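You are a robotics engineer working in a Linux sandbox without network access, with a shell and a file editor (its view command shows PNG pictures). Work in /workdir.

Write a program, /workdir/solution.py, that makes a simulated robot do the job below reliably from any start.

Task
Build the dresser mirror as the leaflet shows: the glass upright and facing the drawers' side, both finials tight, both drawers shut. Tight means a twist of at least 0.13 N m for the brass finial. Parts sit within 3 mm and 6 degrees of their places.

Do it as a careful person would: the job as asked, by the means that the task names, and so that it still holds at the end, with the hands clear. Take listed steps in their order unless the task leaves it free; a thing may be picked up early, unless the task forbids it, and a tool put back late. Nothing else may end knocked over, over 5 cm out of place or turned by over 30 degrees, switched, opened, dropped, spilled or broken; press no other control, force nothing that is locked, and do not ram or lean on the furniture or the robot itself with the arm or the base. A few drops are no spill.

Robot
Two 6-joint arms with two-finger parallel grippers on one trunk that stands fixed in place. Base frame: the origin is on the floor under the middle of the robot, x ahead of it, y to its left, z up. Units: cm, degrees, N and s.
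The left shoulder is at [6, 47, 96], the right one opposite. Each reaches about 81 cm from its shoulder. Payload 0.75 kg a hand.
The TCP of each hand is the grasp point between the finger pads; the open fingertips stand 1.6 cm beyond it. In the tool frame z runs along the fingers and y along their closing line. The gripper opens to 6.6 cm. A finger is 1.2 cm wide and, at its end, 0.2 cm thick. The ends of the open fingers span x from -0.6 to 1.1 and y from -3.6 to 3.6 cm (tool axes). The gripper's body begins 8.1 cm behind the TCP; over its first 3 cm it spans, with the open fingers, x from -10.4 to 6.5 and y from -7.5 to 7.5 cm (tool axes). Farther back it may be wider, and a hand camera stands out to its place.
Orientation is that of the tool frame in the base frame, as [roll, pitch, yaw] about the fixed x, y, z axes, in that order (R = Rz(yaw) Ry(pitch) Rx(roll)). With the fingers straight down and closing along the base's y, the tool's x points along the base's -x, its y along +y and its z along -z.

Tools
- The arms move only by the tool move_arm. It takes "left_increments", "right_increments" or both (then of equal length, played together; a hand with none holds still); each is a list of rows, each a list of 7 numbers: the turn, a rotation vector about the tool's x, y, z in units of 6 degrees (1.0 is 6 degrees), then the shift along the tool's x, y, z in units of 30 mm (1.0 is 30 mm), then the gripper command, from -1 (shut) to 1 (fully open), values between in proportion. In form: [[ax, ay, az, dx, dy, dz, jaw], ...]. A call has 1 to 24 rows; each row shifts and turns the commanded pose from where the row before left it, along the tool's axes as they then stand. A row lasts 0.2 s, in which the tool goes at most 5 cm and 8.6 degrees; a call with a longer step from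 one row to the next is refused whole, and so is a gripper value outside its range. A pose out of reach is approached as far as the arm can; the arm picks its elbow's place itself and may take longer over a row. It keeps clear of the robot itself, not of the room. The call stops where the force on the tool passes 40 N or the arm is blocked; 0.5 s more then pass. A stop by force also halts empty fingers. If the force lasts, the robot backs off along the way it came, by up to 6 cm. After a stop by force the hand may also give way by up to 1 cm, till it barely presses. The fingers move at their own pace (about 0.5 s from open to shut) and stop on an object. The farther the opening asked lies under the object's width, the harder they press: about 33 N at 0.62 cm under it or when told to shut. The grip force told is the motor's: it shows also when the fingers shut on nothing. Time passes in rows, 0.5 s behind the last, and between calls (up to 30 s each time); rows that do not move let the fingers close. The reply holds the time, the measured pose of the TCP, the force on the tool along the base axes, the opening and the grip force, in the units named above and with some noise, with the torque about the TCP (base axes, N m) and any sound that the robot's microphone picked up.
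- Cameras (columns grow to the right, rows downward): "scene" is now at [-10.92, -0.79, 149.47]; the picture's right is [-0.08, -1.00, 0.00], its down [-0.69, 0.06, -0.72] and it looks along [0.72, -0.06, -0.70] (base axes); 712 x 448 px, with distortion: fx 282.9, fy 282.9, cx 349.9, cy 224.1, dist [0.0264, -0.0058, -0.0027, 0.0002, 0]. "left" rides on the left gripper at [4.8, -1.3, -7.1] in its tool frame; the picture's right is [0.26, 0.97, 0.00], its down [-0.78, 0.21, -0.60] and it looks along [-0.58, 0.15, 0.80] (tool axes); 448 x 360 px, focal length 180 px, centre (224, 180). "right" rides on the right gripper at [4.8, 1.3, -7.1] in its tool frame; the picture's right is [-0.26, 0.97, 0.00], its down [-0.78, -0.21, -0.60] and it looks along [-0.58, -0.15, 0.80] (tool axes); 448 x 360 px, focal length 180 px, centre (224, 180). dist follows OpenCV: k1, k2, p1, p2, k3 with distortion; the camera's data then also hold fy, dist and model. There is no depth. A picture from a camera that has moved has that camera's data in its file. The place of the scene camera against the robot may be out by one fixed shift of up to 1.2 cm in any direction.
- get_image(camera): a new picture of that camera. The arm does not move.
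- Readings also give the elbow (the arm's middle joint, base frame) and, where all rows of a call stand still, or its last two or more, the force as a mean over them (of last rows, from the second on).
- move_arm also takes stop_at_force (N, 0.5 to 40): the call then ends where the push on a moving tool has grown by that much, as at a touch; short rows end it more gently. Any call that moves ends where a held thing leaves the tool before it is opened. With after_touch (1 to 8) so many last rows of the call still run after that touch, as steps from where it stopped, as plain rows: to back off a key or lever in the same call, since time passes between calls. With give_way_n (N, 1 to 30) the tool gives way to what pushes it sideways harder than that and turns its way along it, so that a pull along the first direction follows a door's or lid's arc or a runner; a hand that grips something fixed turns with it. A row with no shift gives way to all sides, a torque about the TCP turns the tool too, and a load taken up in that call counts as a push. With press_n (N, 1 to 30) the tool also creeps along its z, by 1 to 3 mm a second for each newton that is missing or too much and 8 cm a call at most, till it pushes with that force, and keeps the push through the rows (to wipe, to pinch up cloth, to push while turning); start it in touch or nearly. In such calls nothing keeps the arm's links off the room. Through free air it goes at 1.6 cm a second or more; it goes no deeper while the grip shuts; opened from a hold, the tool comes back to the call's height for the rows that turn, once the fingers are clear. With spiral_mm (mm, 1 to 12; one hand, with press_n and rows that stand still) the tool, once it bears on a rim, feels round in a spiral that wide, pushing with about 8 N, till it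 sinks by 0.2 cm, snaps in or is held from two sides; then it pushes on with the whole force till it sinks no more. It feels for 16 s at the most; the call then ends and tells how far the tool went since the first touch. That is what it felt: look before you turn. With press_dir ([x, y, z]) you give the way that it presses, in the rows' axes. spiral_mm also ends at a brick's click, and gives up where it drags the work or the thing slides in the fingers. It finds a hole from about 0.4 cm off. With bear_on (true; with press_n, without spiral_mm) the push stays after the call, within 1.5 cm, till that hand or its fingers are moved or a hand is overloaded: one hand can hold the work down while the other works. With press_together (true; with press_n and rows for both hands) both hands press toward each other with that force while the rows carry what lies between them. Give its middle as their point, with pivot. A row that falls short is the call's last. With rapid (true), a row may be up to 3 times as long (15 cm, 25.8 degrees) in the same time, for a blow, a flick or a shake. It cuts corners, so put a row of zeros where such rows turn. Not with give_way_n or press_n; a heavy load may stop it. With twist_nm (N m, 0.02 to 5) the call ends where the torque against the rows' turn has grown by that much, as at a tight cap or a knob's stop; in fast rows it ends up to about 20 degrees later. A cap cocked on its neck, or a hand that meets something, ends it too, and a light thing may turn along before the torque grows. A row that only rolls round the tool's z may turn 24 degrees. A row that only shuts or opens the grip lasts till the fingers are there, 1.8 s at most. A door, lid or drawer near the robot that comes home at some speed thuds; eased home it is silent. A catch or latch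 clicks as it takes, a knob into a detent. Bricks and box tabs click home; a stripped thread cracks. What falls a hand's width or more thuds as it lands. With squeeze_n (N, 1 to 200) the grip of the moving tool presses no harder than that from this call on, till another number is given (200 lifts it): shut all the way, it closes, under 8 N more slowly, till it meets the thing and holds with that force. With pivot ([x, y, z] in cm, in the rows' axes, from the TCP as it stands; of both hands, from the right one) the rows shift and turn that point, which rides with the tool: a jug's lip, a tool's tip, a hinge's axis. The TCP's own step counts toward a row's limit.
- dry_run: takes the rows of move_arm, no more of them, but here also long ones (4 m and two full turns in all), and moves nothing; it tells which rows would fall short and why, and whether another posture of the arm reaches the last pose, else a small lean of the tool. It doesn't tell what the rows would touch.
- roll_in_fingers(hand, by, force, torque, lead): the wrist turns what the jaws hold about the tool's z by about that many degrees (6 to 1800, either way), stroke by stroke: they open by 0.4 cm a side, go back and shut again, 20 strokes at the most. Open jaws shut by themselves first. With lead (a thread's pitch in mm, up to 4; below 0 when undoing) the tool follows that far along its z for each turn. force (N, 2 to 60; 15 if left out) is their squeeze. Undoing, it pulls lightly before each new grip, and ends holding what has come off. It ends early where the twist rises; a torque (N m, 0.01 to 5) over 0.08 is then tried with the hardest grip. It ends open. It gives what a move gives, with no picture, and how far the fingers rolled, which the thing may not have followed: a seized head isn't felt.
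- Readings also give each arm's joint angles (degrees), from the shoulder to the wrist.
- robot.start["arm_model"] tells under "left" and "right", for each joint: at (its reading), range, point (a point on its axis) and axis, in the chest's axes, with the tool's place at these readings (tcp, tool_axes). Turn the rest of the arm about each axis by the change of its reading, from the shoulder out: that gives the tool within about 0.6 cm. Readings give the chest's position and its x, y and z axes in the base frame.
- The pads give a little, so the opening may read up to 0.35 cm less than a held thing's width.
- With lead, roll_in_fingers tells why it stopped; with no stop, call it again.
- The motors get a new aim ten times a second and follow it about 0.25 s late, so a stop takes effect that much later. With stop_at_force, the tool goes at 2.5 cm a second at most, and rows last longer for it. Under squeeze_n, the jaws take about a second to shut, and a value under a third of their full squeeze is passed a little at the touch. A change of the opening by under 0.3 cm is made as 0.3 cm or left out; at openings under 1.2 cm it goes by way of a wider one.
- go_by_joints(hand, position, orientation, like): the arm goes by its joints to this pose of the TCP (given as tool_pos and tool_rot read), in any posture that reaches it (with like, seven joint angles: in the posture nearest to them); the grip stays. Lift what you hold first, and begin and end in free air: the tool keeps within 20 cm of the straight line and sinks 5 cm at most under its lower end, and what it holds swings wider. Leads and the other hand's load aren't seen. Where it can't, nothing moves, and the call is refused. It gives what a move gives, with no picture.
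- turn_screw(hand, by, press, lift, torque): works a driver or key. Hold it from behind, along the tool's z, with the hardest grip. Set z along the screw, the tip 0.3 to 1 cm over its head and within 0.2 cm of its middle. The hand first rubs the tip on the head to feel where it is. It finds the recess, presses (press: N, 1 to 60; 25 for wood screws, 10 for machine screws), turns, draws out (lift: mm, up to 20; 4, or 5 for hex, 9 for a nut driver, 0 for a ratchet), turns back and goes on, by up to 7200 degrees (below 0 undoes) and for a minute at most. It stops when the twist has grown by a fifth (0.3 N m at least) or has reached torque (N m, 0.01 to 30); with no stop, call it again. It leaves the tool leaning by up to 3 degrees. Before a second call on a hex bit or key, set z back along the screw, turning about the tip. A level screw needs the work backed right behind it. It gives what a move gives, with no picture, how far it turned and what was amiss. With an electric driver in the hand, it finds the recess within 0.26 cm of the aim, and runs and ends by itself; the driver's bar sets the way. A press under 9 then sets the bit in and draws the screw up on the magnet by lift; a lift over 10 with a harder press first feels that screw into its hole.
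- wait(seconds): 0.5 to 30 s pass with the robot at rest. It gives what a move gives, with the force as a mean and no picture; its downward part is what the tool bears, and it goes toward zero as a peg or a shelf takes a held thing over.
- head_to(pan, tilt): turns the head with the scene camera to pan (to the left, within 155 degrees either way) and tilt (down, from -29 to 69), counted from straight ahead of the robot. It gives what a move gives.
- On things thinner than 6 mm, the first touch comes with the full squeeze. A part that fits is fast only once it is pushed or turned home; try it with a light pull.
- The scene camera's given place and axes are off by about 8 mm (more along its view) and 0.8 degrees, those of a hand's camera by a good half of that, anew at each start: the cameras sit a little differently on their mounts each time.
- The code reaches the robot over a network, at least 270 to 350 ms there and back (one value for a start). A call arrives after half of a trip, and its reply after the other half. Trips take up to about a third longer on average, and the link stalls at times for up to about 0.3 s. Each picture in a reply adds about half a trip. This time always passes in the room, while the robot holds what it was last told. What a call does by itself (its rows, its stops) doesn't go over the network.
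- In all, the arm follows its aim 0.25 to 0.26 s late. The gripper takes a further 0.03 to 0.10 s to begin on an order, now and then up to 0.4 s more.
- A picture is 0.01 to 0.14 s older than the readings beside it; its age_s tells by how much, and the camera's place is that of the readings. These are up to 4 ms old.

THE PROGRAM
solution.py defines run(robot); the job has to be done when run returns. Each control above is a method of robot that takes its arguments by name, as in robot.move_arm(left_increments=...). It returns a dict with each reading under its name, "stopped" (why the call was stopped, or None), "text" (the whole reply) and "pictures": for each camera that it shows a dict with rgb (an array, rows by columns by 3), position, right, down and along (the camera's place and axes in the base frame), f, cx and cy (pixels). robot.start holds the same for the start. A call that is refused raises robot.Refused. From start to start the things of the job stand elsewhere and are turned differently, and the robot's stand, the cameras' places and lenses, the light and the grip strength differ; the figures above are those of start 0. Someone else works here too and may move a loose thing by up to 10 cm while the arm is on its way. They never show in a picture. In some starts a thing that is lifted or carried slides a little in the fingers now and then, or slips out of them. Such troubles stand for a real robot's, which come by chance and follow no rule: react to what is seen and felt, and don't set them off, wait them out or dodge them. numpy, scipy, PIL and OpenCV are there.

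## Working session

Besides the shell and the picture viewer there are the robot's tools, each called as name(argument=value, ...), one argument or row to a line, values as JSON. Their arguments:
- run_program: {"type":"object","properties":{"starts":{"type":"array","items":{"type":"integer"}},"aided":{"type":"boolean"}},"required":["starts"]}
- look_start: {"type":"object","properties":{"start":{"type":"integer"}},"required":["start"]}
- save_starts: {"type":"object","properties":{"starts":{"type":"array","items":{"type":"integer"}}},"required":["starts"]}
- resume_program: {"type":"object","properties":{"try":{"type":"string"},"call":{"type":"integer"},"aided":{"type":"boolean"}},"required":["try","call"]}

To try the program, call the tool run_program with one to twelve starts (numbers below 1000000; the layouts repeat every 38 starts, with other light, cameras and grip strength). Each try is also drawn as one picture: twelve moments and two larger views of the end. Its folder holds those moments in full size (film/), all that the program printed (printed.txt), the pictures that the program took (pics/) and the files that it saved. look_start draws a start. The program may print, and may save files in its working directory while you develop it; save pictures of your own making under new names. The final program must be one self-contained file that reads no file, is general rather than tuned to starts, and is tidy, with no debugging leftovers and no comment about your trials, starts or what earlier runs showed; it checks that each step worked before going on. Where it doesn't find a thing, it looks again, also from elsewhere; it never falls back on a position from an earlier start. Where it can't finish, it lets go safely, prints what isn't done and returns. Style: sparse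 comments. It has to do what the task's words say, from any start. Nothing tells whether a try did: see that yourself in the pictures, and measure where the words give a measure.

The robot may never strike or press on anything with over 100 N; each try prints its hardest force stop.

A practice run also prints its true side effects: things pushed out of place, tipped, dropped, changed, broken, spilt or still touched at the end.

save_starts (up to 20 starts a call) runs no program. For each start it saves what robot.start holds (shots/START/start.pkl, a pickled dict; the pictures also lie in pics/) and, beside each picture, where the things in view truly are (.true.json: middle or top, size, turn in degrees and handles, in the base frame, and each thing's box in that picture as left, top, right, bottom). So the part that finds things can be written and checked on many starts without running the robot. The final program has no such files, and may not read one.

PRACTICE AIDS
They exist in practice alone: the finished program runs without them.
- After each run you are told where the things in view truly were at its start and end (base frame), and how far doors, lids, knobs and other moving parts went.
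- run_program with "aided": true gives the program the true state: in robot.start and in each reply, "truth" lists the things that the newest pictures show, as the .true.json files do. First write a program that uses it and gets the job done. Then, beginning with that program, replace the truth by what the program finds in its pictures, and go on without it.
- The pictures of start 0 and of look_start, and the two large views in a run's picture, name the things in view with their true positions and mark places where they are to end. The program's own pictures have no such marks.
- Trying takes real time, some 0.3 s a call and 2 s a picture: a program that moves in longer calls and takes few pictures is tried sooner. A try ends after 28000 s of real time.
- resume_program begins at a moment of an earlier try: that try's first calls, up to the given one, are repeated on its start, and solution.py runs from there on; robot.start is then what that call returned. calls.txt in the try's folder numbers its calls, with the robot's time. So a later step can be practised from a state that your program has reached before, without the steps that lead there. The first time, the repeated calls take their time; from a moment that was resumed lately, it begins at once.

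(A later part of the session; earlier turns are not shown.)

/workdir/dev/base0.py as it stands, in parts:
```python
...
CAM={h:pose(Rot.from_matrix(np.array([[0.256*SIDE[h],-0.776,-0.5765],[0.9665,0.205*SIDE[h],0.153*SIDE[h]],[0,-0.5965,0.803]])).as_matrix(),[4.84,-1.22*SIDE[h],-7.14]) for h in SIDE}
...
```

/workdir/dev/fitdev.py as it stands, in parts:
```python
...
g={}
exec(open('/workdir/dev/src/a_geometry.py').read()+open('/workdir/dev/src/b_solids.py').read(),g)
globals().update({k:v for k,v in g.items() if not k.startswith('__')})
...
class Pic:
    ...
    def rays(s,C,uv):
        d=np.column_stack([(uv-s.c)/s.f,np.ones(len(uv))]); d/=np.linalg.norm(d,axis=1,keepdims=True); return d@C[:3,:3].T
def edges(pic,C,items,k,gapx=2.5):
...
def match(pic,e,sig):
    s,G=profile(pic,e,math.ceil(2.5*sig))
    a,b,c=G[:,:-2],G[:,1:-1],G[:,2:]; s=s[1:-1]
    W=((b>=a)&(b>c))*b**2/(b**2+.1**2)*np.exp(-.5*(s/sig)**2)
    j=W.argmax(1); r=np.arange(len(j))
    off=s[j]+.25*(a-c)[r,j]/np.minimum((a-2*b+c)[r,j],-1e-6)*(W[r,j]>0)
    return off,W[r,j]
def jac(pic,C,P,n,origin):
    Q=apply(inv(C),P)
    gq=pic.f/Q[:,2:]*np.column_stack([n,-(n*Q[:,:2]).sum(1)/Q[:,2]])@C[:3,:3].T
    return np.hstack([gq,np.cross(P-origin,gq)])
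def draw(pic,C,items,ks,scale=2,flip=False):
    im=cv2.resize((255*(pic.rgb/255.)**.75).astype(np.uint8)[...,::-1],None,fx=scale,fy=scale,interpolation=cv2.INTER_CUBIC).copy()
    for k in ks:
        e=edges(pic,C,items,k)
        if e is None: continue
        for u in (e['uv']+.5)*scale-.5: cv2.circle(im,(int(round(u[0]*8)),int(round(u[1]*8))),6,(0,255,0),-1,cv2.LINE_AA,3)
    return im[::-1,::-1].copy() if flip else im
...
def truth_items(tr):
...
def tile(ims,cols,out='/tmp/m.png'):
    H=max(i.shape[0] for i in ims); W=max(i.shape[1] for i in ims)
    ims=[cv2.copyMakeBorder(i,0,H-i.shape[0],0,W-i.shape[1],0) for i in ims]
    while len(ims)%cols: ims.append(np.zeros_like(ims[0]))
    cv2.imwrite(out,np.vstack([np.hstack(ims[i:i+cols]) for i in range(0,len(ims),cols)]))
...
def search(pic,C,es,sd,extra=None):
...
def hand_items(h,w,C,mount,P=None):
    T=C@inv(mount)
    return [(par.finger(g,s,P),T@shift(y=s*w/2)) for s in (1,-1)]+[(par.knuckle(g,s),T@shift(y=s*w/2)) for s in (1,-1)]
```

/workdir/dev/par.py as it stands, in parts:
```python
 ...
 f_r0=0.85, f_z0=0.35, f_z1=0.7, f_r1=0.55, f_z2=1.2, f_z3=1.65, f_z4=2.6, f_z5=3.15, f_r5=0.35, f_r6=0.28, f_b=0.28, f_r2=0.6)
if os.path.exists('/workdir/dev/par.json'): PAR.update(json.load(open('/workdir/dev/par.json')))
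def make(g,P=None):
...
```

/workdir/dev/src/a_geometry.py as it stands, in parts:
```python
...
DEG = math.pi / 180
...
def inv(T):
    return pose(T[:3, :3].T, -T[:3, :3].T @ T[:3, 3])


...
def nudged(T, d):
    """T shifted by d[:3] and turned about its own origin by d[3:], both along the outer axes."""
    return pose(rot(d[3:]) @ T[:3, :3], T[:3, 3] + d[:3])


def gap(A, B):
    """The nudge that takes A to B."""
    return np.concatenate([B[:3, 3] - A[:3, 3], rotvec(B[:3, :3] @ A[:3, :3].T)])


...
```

```bash
cd /workdir/dev && cat > /tmp/f4.py <<'E'
import sys; sys.path.insert(0,'/workdir/dev')
from fitdev import *
Dm=np.load('/workdir/dev/mounts.npy')
def alltruth(s):
    out={}
    for c in ('scene','left','right'):
        for t in json.load(open(f'/workdir/shots/{s}/pics/000_{c}.true.json'))['things']: out[t['name'],tuple(t['centre'])]=t
    return list(out.values())
P=dict(par.PAR); SH={k:f() for k,f in par.make(g,P).items()}
objs=[];views=[]
for run,s,skip in (('005_start23',23,()),('004_start33',33,('up4','pl0','pl1','pl2','dr0','dr1','fin2'))):
    its=[(n,T) for n,T in truth_items(alltruth(s)) if n!='finial']; o0=len(objs); objs+=its
    for tag,c,rd,p in pickle.load(open(f'/workdir/runs/{run}/log.pkl','rb')):
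        if c=='scene' or tag[:3] in('jaw','lea') or tag=='fin00': continue
        ks=[k for k in range(o0,len(objs)) if not(s==33 and objs[k][0]=='upright' and tag not in('up0','up1','up2','up3'))]
        pic=Pic(p); m=nudged(base0.CAM[c],Dm[2*s+(c=='right')])
        views.append(dict(tag=f'{s}{tag}',pic=pic,h=c,w=rd[c+'_grip_width'],mount=m,ks=ks,C=pic.C@inv(base0.CAM[c])@m,rd=rd,s=s))
for v in views:
    pic=v['pic']; C0=v['C']
    for rep,sd in enumerate(([.5]*3+[3*DEG]*3,[.4]*3+[1*DEG]*3)):
        C=v['C']; items=[(SH[objs[k][0]],objs[k][1]) for k in v['ks']]+hand_items(v['h'],v['w'],C,v['mount'])
        es=[e for k in range(len(v['ks'])) if (e:=edges(pic,C,items,k))]
        d,sc=search(pic,C,es,np.array(sd)); v['C']=nudged(C,d)
    del pic.om; v['sc']=sc
    print(v['tag'],round(sc,2),gap(C0,v['C'])/[1,1,1,DEG,DEG,DEG],end=' | ')
pickle.dump((objs,views),open('/tmp/ba.pkl','wb'))
E
cat > /tmp/f5.py <<'E'
import sys; sys.path.insert(0,'/workdir/dev')
from fitdev import *
objs,views=pickle.load(open('/tmp/ba.pkl','rb')); P=dict(par.PAR); obj0=[T.copy() for n,T in objs]; objs=[list(o) for o in objs]
pref=dict(plinth=('pl_','mo_','op_'),upright=('up_','te_','gr_','st_'),mirror=('mi_w','mi_st','mi_h','mi_side','mi_tr','mi_b','mi_rt','pin_'),rail=('ra_','cr_'),drawer=('dr_','kn_'),board=('ba_','bl_','mi_c','pg_','bo_'))
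keys={n:[k for k in P if k.startswith(p)] for n,p in pref.items()}; allk=sum(keys.values(),[])
nv,no=len(views),len(objs); n=6*(nv+no)+len(allk)
for it,sig in enumerate(eval(sys.argv[1])):
    mk=par.make(g,P); SH={k:mk[k]() for k in pref}
    dS={}
    for nm in pref:
        dS[nm]=[]
        for k in keys[nm]:
            q=par.make(g,{**P,k:P[k]+1e-6})[nm]().points
            dS[nm].append((q-SH[nm].points)/1e-6 if q.shape==SH[nm].points.shape else 0*SH[nm].points)
    H=np.zeros((n,n)); b=np.zeros(n); rs=[]
    for vi,v in enumerate(views):
        pic,C=v['pic'],v['C']; items=[(SH[objs[k][0]],objs[k][1]) for k in v['ks']]+hand_items(v['h'],v['w'],C,v['mount']); r=[]
        for j,k in enumerate(v['ks']):
            e=edges(pic,C,items,j)
            if e is None: continue
            nm,T=objs[k]; off,W=match(pic,e,sig); r+=list(off[W>.1]); W=W/(1+(off/sig*1.5)**2)*.3
            J=jac(pic,C,e['P'],e['n'],C[:3,3]); Jo=jac(pic,C,e['P'],e['n'],T[:3,3])
            A=np.hstack([-J,Jo,np.column_stack([(J[:,:3]*(d[e['i']]@T[:3,:3].T)).sum(1) for d in dS[nm]])])
            ix=np.r_[6*vi:6*vi+6,6*(nv+k):6*(nv+k)+6,[6*(nv+no)+allk.index(q) for q in keys[nm]]]
            H[np.ix_(ix,ix)]+=A.T@(A*W[:,None]); b[ix]+=A.T@(W*off)
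        rs+=r; v['res']=np.median(np.abs(r))
    pr=np.r_[np.tile([1/.5**2]*3+[1/(2*DEG)**2]*3,nv),np.concatenate([[1/.04**2]*2+[1/.03**2]+([1/(.1*DEG)**2]*2 if nm!='mirror' else [1/(1*DEG)**2]*2)+[1/(.4*DEG)**2] if nm not in('upright','drawer') else [1/.2**2]*2+[1/.03**2]+[1/(.1*DEG)**2]*2+[1/(.5*DEG)**2] for nm,T in objs]),np.full(len(allk),1/.15**2)]
    x0=np.r_[np.zeros(6*nv),np.concatenate([gap(a,o[1]) for a,o in zip(obj0,objs)]),np.zeros(len(allk))]
    x=np.linalg.solve(H+np.diag(pr),b-pr*x0)
    for vi,v in enumerate(views): v['C']=nudged(v['C'],x[6*vi:6*vi+6])
    for k,o in enumerate(objs): o[1]=nudged(o[1],x[6*(nv+k):6*(nv+k)+6])
    for k,dx in zip(allk,x[6*(nv+no):]): P[k]+=dx
    print(sig,len(rs),np.median(np.abs(rs)))
print({k:round(float(P[k]),2) for k in allk}); print([(v['tag'],round(float(v['res']),2)) for v in views if v['res']>.3])
print([(o[0],np.round(gap(a,o[1])/[1,1,1,DEG,DEG,DEG],2).tolist()) for a,o in zip(obj0,objs)][:8])
json.dump(P,open('/workdir/dev/par.json','w')); pickle.dump((objs,views),open('/tmp/ba2.pkl','wb'))
E
cat > /tmp/show.py <<'E'
import sys; sys.path.insert(0,'/workdir/dev')
from fitdev import *
objs,views=pickle.load(open('/tmp/ba2.pkl','rb')); SH={k:f() for k,f in par.make(g).items()}
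ims=[]
for t in sys.argv[1:]:
    v=[v for v in views if v['tag']==t][0]
    items=[(SH[objs[k][0]],objs[k][1]) for k in v['ks']]+hand_items(v['h'],v['w'],v['C'],v['mount'])
    ims.append(draw(v['pic'],v['C'],items,range(len(v['ks'])),2,True)[120:])
tile(ims,2)
E
python3 /tmp/f4.py; time python3 /tmp/f5.py "[3,3,3,2,2,2,1.5,1.5,1,1]"; python3 /tmp/show.py 23up1 23up2 23pl2 23dr1 23rail1 23mir3
```

```text
23up0 0.59 [-0.04  0.5   0.01 -3.95  2.33  2.02] | 23up1 0.59 [ 0.02  0.11 -0.1  -2.68  0.95  3.34] | 23up2 0.53 [ 0.2   0.09  0.16 -2.05  2.73  3.01] | 23up3 0.61 [ 0.1   0.37  0.13 -1.36  2.05  3.35] | 23up4 0.67 [ 0.22  0.3   0.2  -1.99  1.38  3.63] | 23dl0 0.59 [-0.12  0.86 -0.04 -4.7   0.36  1.24] | 23dl1 0.59 [ 0.37  1.13 -0.19 -2.78  0.16  2.78] | 23dl2 0.56 [ 0.06  0.53  0.03 -3.59 -0.81  2.86] | 23pl0 0.53 [ 0.44  0.25  0.35 -2.42  3.6   0.93] | 23pl2 0.61 [ 0.21  0.6   0.04 -0.76  3.14  3.26] | 23pl3 0.61 [ 0.37  0.39 -0.29 -0.06  3.48  2.75] | 23pl4 0.63 [ 0.3  -0.62 -0.28  0.74  0.43  1.63] | 23pl5 0.55 [ 0.11 -0.22 -0.24  1.1  -0.05  1.3 ] | 23dr0 0.54 [ 0.25 -0.   -0.02  1.02  1.03  0.73] | 23dr1 0.56 [-0.13 -0.02 -0.28  0.09  0.04  0.58] | 23dr2 0.54 [ 0.62  0.12 -0.32  0.57  0.03  1.22] | 23fin01 0.58 [-0.03 -0.22 -0.47  0.65 -0.28  1.2 ] | 23fin02 0.46 [ 0.24  0.18 -0.08  0.41  0.4   0.68] | 23fin10 0.56 [ 0.61 -0.   -0.31  0.65  2.27  0.48] | 23fin11 0.63 [-0.03 -0.06 -0.01  0.24  0.49  0.64] | 23fin12 0.56 [ 0.38  0.02 -0.27  0.73  0.26  1.18] | 23rail0 0.6 [ 0.08  0.04 -0.03  0.7   0.39  1.01] | 23rail1 0.62 [ 0.15 -0.24  0.19  0.1   1.43  0.75] | 23rail2 0.58 [ 0.02 -0.33 -0.28  0.71 -0.64  0.78] | 23mir0 0.64 [-0.17  0.   -0.07 -0.43  0.34 -0.04] | 23mir1 0.6 [-0.2  -0.2   0.24  1.02 -0.85  1.28] | 23mir2 0.6 [-0.08 -0.75 -0.28  1.21 -1.69  0.49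] | 23mir3 0.65 [-0.3  -0.15 -0.12 -0.14 -0.47  0.46] | 33up0 0.57 [ 0.08  0.03  0.09  0.08  0.22 -3.65] | 33up1 0.54 [-0.12  0.27  0.07 -0.24 -0.09 -3.87] | 33up2 0.51 [ 0.05  0.24  0.07  0.02 -0.08 -4.  ] | 33up3 0.47 [ 0.14  0.25  0.01  0.52 -1.1  -4.  ] | 33up4 0.39 [-0.5   0.56 -0.33  1.13 -1.26 -4.86] | 33pl0 0.56 [-0.06  0.15 -0.05  0.51 -0.94 -3.88] | 33pl1 0.5 [-0.26  0.01 -0.02 -0.41 -0.89 -3.81] | 33pl2 0.68 [-0.91  0.51 -0.43 -0.31 -3.49 -4.59] | 33dr0 0.59 [-0.69  0.3  -0.1  -0.7  -1.82 -4.02] | 33dr1 0.46 [ 0.46 -0.17 -0.04  0.35 -1.12 -4.04] | 33fin1 0.61 [-0.38 -0.41 -0.01  0.35  1.25  0.85] | 33fin2 0.59 [-0.21 -0.51 -0.11  1.28  0.58  1.35] | 33rail0 0.59 [-0.58 -0.34  0.26  0.    1.64  0.73] | 33mir0 0.59 [-0.5  -1.09 -0.1  -1.71  1.23  0.11] | 33mir1 0.52 [-0.6  -0.61 -0.14 -1.1   0.65  0.63] | 33mir2 0.55 [ 0.09 -0.93  0.59  0.35 -2.13 -0.3 ] | 3 42587 0.6983017921447754
3 42614 0.47130040917545557
3 42474 0.41952697932720184
2 41871 0.3795485273003578
2 41891 0.3575980216264725
2 41673 0.3486932963132858
1.5 41445 0.3358564227819443
1.5 41369 0.324532687664032
1 40289 0.3050793707370758
1 40328 0.2955283373594284
{'pl_foot': 0.16, 'mo_x': 8.81, 'mo_y': 1.75, 'mo_w': 0.7, 'op_x0': 0.55, 'op_x1': 6.48, 'op_z0': 1.35, 'op_z1': 4.15, 'up_len': 16.5, 'up_ten': 2.0, 'te_w': 0.74, 'te_tap': 0.07, 'gr_z': 8.71, 'gr_w': 0.42, 'gr_d': 0.58, 'st_r': 0.26, 'mi_w': 7.19, 'mi_st': 1.16, 'mi_h': 13.18, 'mi_side': 13.03, 'mi_tr': 11.58, 'mi_br': 1.26, 'mi_b0': 0.13, 'mi_rt': 0.64, 'mi_bt': 0.66, 'pin_z': 7.3, 'pin_r': 0.19, 'ra_h': 1.1, 'ra_hole': 0.39, 'cr_w': 4.91, 'cr_t': 1.16, 'ra_x': 8.84, 'dr_w': 2.73, 'dr_l': 8.59, 'dr_h': 3.18, 'dr_z': -0.1, 'dr_t': 0.41, 'dr_fl': 0.52, 'dr_ft': 0.63, 'kn_r': 0.55, 'kn_s': 0.18, 'kn_z': 1.84, 'kn_a': 0.52, 'kn_b': 0.92, 'bo_t':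 0.76, 'ba_x0': -29.98, 'ba_x1': -18.97, 'ba_w': 0.49, 'ba_y0': -12.34, 'ba_y1': -2.71, 'bl_x': 5.02, 'bl_w': 0.8, 'bl_in': 0.74, 'bl_out': 1.96, 'mi_cx': 25.06, 'mi_cy': 11.51, 'pg_x0': 25.17, 'pg_x1': 31.11, 'pg_y': -7.8, 'pg_r': 0.19, 'pg_h': 1.07}
[('23dl0', 0.43), ('23dl1', 0.36), ('23pl3', 0.31), ('23dr0', 0.3), ('23dr2', 0.31), ('23fin12', 0.36), ('23rail2', 0.36), ('23mir2', 0.46), ('33up1', 0.34), ('33up3', 0.46), ('33pl0', 0.34), ('33pl2', 0.53), ('33dr0', 0.36), ('33dr1', 0.35), ('33fin1', 0.36), ('33fin2', 0.42), ('33mir0', 0.32), ('33mir1', 0.33), ('33mir2', 0.49)]
[('plinth', [-0.0, 0.0, -0.01, 0.02, 0.0, -0.01]), ('upright', [-0.04, 0.37, 0.01, 0.0, -0.03, 0.02]), ('drawer', [0.15, -0.15, -0.02, -0.01, 0.01, -0.25]), ('upright', [-0.0, 0.38, -0.01, -0.03, -0.03, 0.03]), ('drawer', [-0.32, -0.14, 0.02, -0.01, -0.06, -0.15]), ('mirror', [0.03, -0.03, -0.03, 0.05, -0.22, -0.13]), ('rail', [0.02, -0.03, 0.02, 0.1, -0.09, -0.01]), ('board', [-0.04, 0.04, 0.01, 0.03, 0.02, -0.01])]
real	0m11.249s
user	0m11.108s
sys	0m0.324s
```

View /tmp/m.png

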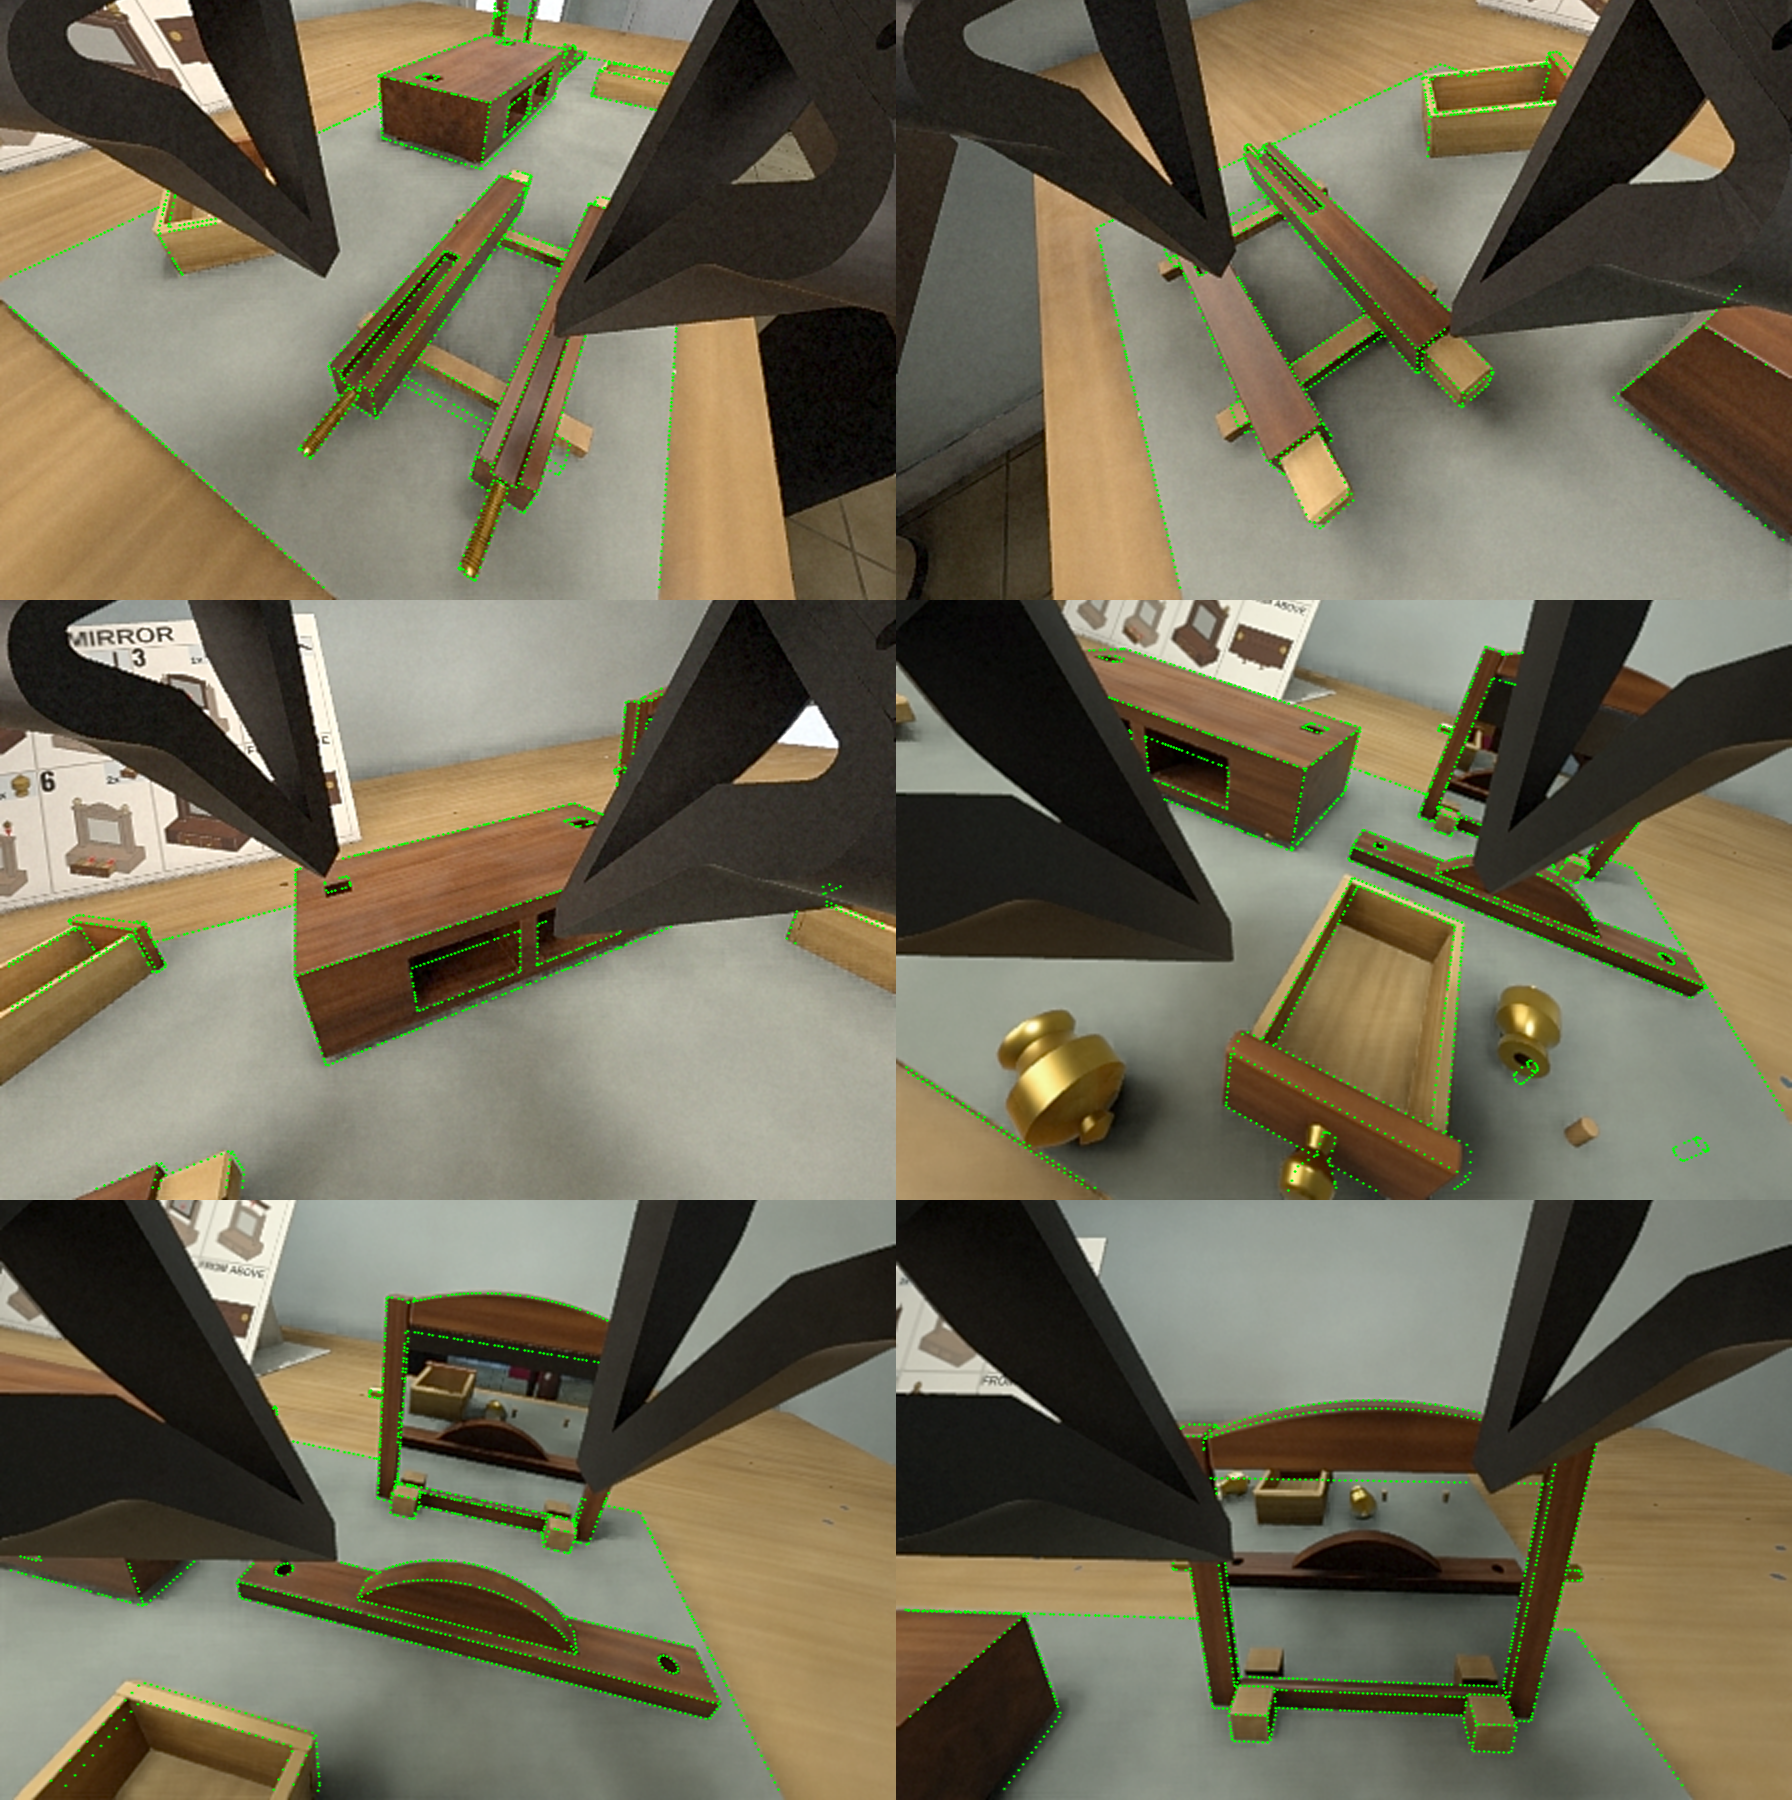

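```bash
cd /workdir/dev && cat > /tmp/bp.py <<'E'
import sys; sys.path.insert(0,'/workdir/dev')
from fitdev import *
objs,views=pickle.load(open('/tmp/ba2.pkl','rb'))
def bp(tag,k,ax,val,pts):
    v=[v for v in views if v['tag']==tag][0]; C=inv(objs[k][1])@v['C']; out=[]
    for x,y in pts:
        u=np.array([[448-(x%896+.5)/2-.5,360-(y%600+120+.5)/2-.5]]); d=v['pic'].rays(C,u)[0]; out.append(C[:3,3]+d*(val-C[ax,3])/d[ax])
    print(tag,objs[k][0],*out)
bp('23up1',7,2,.8,[(592,428),(585,447),(432,345)])
bp('23dr1',7,2,1.0,[(1586,1126)])
bp('23dr1',7,2,0,[(1574,1140)])
bp('23dr1',0,1,-5.2,[(1146,728),(1228,757),(1228,808),(1146,775)])
bp('23pl2',0,1,-5.2,[(408,957),(520,920),(521,972),(417,1010),(537,912)])
bp('23mir3',5,1,-.65,[(1300,1470),(1480,1473)])
bp('23dr1',4,2,3.6,[(1240,1031),(1226,1043),(1466,1147),(1462,1168)])
bp('23dr1',4,2,3.0,[(1347,877),(1463,925),(1255,1036),(1454,1137)])
bp('23up2',1,0,.75,[(1281,456),(1318,433),(1347,484),(1312,513)])
E
python3 /tmp/bp.py; cd ../runs/005_start23; python3 - <<'E'
import cv2,numpy as np
def crop(f,x,y,r=50,s=6):
    im=cv2.imread(f); im=cv2.copyMakeBorder(im,r,r,r,r,0)[y:y+2*r,x:x+2*r]
    return (255*(cv2.resize(im[::-1,::-1],None,fx=s,fy=s,interpolation=cv2.INTER_CUBIC)/255.)**.7).astype(np.uint8)
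a=[crop('v_fin10.png',222,115,37,8),crop('v_fin11.png',215,90,37,8),crop('v_up2.png',237,65,37,8)]
b=[crop('v_fin01.png',95,105,74,4),crop('v_fin00.png',340,40,74,4),crop('v_dr0.png',224,110,74,4)]
cv2.imwrite('/tmp/m.png',np.vstack([np.hstack(a),np.hstack(b)]))
E
```

```text
23up1 board [-28.52 -12.97   0.8 ] [-29.36 -12.88   0.8 ] [-28.56  -5.67   0.8 ]
23dr1 board [26.93 -9.05  1.  ]
23dr1 board [27.07 -9.1   0.  ]
23dr1 plinth [ 0.68 -5.2   4.71] [ 6.42 -5.2   4.82] [ 6.59 -5.2   1.43] [ 0.36 -5.2   1.44]
23pl2 plinth [-6.47 -5.2   4.83] [-0.5  -5.2   4.78] [-0.47 -5.2   1.25] [-6.48 -5.2   1.41] [ 0.52 -5.2   4.92]
23mir3 mirror [-2.68 -0.65 11.94] [ 3.57 -0.65 11.94]
23dr1 drawer [-3.28 -0.07  3.6 ] [-3.43 -0.49  3.6 ] [ 3.09 -0.06  3.6 ] [ 3.02 -0.51  3.6 ]
23dr1 drawer [-2.97  8.55  3.  ] [2.74 8.54 3.  ] [-2.96  0.27  3.  ] [3.  0.3 3. ]
23up2 upright [ 0.75 -0.61  0.03] [ 0.75  0.72 -0.1 ] [ 0.75  0.72 -1.8 ] [ 0.75 -0.51 -1.8 ]
```

View /tmp/m.png

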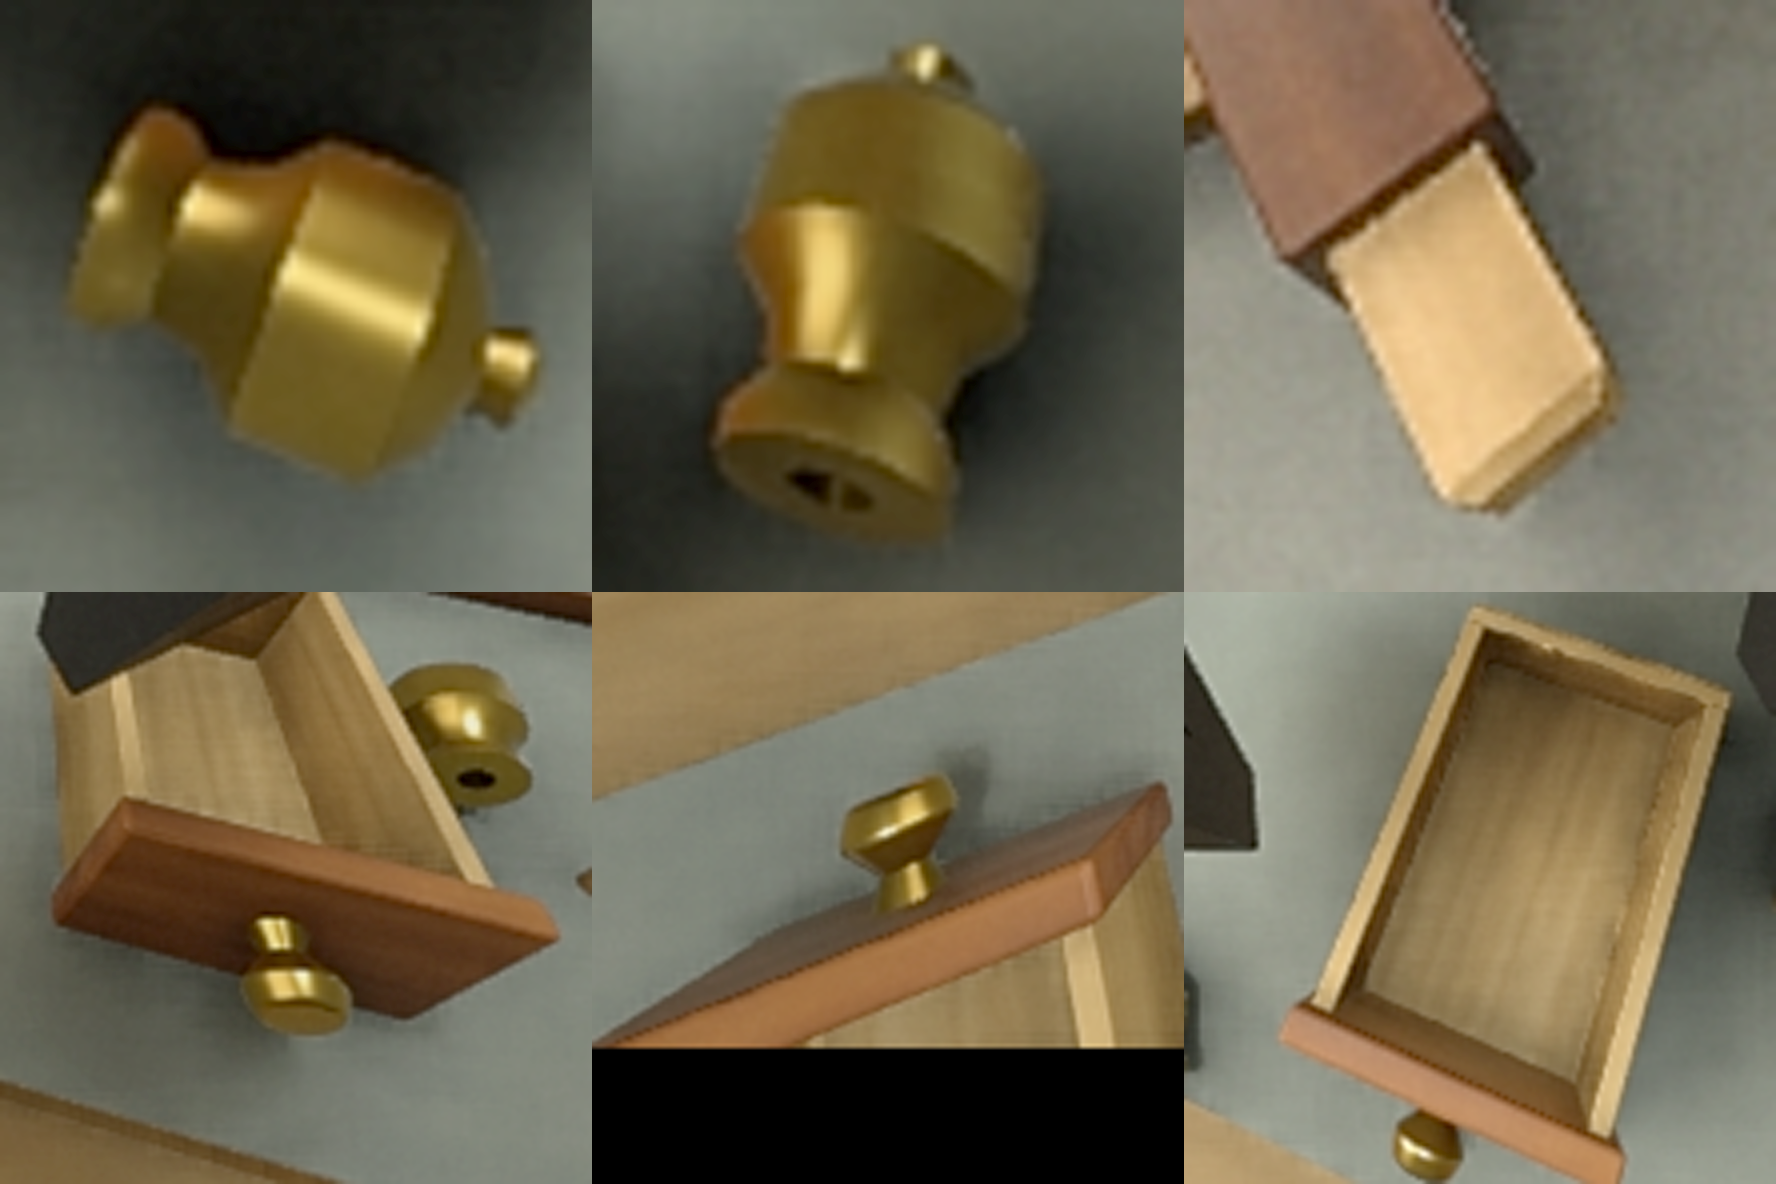

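```bash
cd /workdir; ls; ls dev dev/src runs; cat dev/base0.py
```

```text
dev
pics
runs
shots
solution.py
start0
dev:
base0.py
ex1.py
ex2.py
ex3.py
fitdev.py
fpar.json
kin.py
mont.py
mounts.npy
par.json
par.py
src

dev/src:
a_geometry.py
b_solids.py

runs:
002_start1
004_start33
005_start23
006_start2
006_start23
006_start5
006_start6
import math, time, pickle
import numpy as np, cv2
from scipy.spatial.transform import Rotation as Rot
np.set_printoptions(precision=2,suppress=True,linewidth=200)
def unit(v):
    v=np.asarray(v,float); return v/np.linalg.norm(v)
def rot(v):
    return cv2.Rodrigues(np.asarray(v,float))[0]
def logr(R):
    return Rot.from_matrix(R).as_rotvec()
def pose(R,p):
    T=np.eye(4); T[:3,:3]=R; T[:3,3]=p; return T
def inv(T):
    return pose(T[:3,:3].T,-T[:3,:3].T@T[:3,3])
def rpy(a):
    return Rot.from_euler('xyz',a,degrees=True).as_matrix()
def frame(z,x):
    z=unit(z); x=np.asarray(x,float); x=unit(x-z*(x@z)); return np.column_stack([x,np.cross(z,x),z])
def Rx(a): c,s=math.cos(a),math.sin(a); return np.array([[1,0,0],[0,c,-s],[0,s,c]])
def Ry(a): c,s=math.cos(a),math.sin(a); return np.array([[c,0,s],[0,1,0],[-s,0,c]])
def Rz(a): c,s=math.cos(a),math.sin(a); return np.array([[c,-s,0],[s,c,0],[0,0,1]])
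SIDE={'left':1,'right':-1}
LO=np.radians([-175,-104,2,-175,-105,-175]); HI=np.radians([175,70,178,175,126,175])
UP=math.hypot(5.955,30); UA=math.atan2(5.955,30); FORE=30.0; HAND=19.975
TOOL=np.array([[0,0,1.],[0,1,0],[-1,0,0]])
def fk(h,q):
    s=-SIDE[h]
    R=Rz(s*q[0]); p=np.array([6,47.*SIDE[h],96])
    R=R@Ry(q[1]); p=p+R@[5.955,0,30]
    R=R@Ry(q[2]-math.pi/2); p=p+R@[FORE,0,0]
    R=R@Rx(s*q[3])@Ry(q[4])@Rx(s*q[5])
    return pose(R@TOOL,p+R@[HAND,0,0])
def ik(h,T):
    s=-SIDE[h]
    w=T[:3,3]-HAND*T[:3,2]-[6,47.*SIDE[h],96]
    yaw=math.atan2(w[1],w[0]); r=math.hypot(w[0],w[1]); d=math.hypot(r,w[2])
    c=(UP*UP+d*d-FORE*FORE)/(2*UP*d)
    if abs(c)>=1: return []
    a=math.atan2(r,w[2])-math.acos(c)
    b=math.atan2(r-UP*math.sin(a),w[2]-UP*math.cos(a))
    q1=a-UA; q2=b-q1
    M=(Rz(yaw)@Ry(b-math.pi/2)).T@T[:3,:3]@TOOL.T
    out=[]
    for g in (1,-1):
        q4=g*math.acos(max(-1,min(1,M[0,0])))
        q3=math.atan2(g*M[1,0],-g*M[2,0]); q5=math.atan2(g*M[0,1],g*M[0,2])
        out.append(np.array([s*yaw,q1,q2,s*q3,q4,s*q5]))
    return out
def margin(q): return float(np.degrees(np.minimum(q-LO,HI-q).min()))
CAM={h:pose(Rot.from_matrix(np.array([[0.256*SIDE[h],-0.776,-0.5765],[0.9665,0.205*SIDE[h],0.153*SIDE[h]],[0,-0.5965,0.803]])).as_matrix(),[4.84,-1.22*SIDE[h],-7.14]) for h in SIDE}
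class Bot:
    def __init__(s,robot):
        s.r=robot; s.last=robot.start; s.jaw={'left':1,'right':1}; s.log=[]
    def T(s,h): return pose(rpy(s.last[h+'_tool_rot']),s.last[h+'_tool_pos'])
    def q(s,h): return np.radians(np.array(s.last[h+'_joint angles'])[[0,1,3,4,5,6]])
    def call(s,name,**k):
        r=getattr(s.r,name)(**k)
        s.last={**s.last,**r}; s.rep=r
        return r
    def rows(s,h,poses,start=None):
        A=s.T(h) if start is None else start; out=[]
        for B in poses:
            D=inv(A)@B
            out.append([*(np.degrees(logr(D[:3,:3]))/6),*(D[:3,3]/3),s.jaw[h]]); A=B
        return [[float(v) for v in r] for r in out]
    def go(s,h,T,**k):
        sols=[q for q in ik(h,T) if margin(q)>3]
        if not sols: print('unreachable',h,T[:3,3],[np.degrees(q) for q in ik(h,T)]); return None
        q0=s.q(h); q=min(sols,key=lambda q:np.abs(q-q0).sum())
        return s.call('go_by_joints',hand=h,position=[float(v) for v in T[:3,3]],orientation=[float(v) for v in Rot.from_matrix(T[:3,:3]).as_euler('xyz',degrees=True)],like=[float(v) for v in np.insert(np.degrees(q),2,0)])
    def line(s,h,T,step=3.,**k):
        A=s.T(h); D=inv(A)@T; w=logr(D[:3,:3])
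        n=int(max(1,math.ceil(np.linalg.norm(D[:3,3])/step),math.ceil(np.degrees(np.linalg.norm(w))/7)))
        rows=s.rows(h,[A@pose(rot(w*i/n),D[:3,3]*i/n) for i in range(1,n+1)])
        for i in range(0,n,24): r=s.call('move_arm',**{h+'_increments':rows[i:i+24]},**k)
        return r
    def snap(s,c,tag):
        r=s.call('get_image',camera=c)
        s.log.append((tag,c,{k:v for k,v in s.last.items() if k!='pictures'},r['pictures'][c]))
        cv2.imwrite(f'v_{tag}.png',r['pictures'][c]['rgb'][...,::-1])
        return r['pictures'][c]
    def view(s,h,tgt,d,dist,pix=(224,120),low=80):
        d=unit(d); best=None; q0=s.q(h)
        ray=unit([(pix[0]-224)/180,(pix[1]-180)/180,1]); F=frame(ray,[1,0,0])
        for a in np.radians(np.arange(0,360,10)):
            C=pose(frame(d,[0.3,0.2,0.9] if abs(d[2])<.9 else [1,0,0])@Rz(a)@F.T,np.array(tgt)-d*dist)
            T=C@inv(CAM[h])
            if T[2,3]<low: continue
            for q in ik(h,T):
                if margin(q)>8:
                    c=np.abs(q-q0).sum()*0.3+3*T[2,2]+abs(q[3])
                    if best is None or c<best[0]: best=(c,T)
        return None if best is None else best[1]
```

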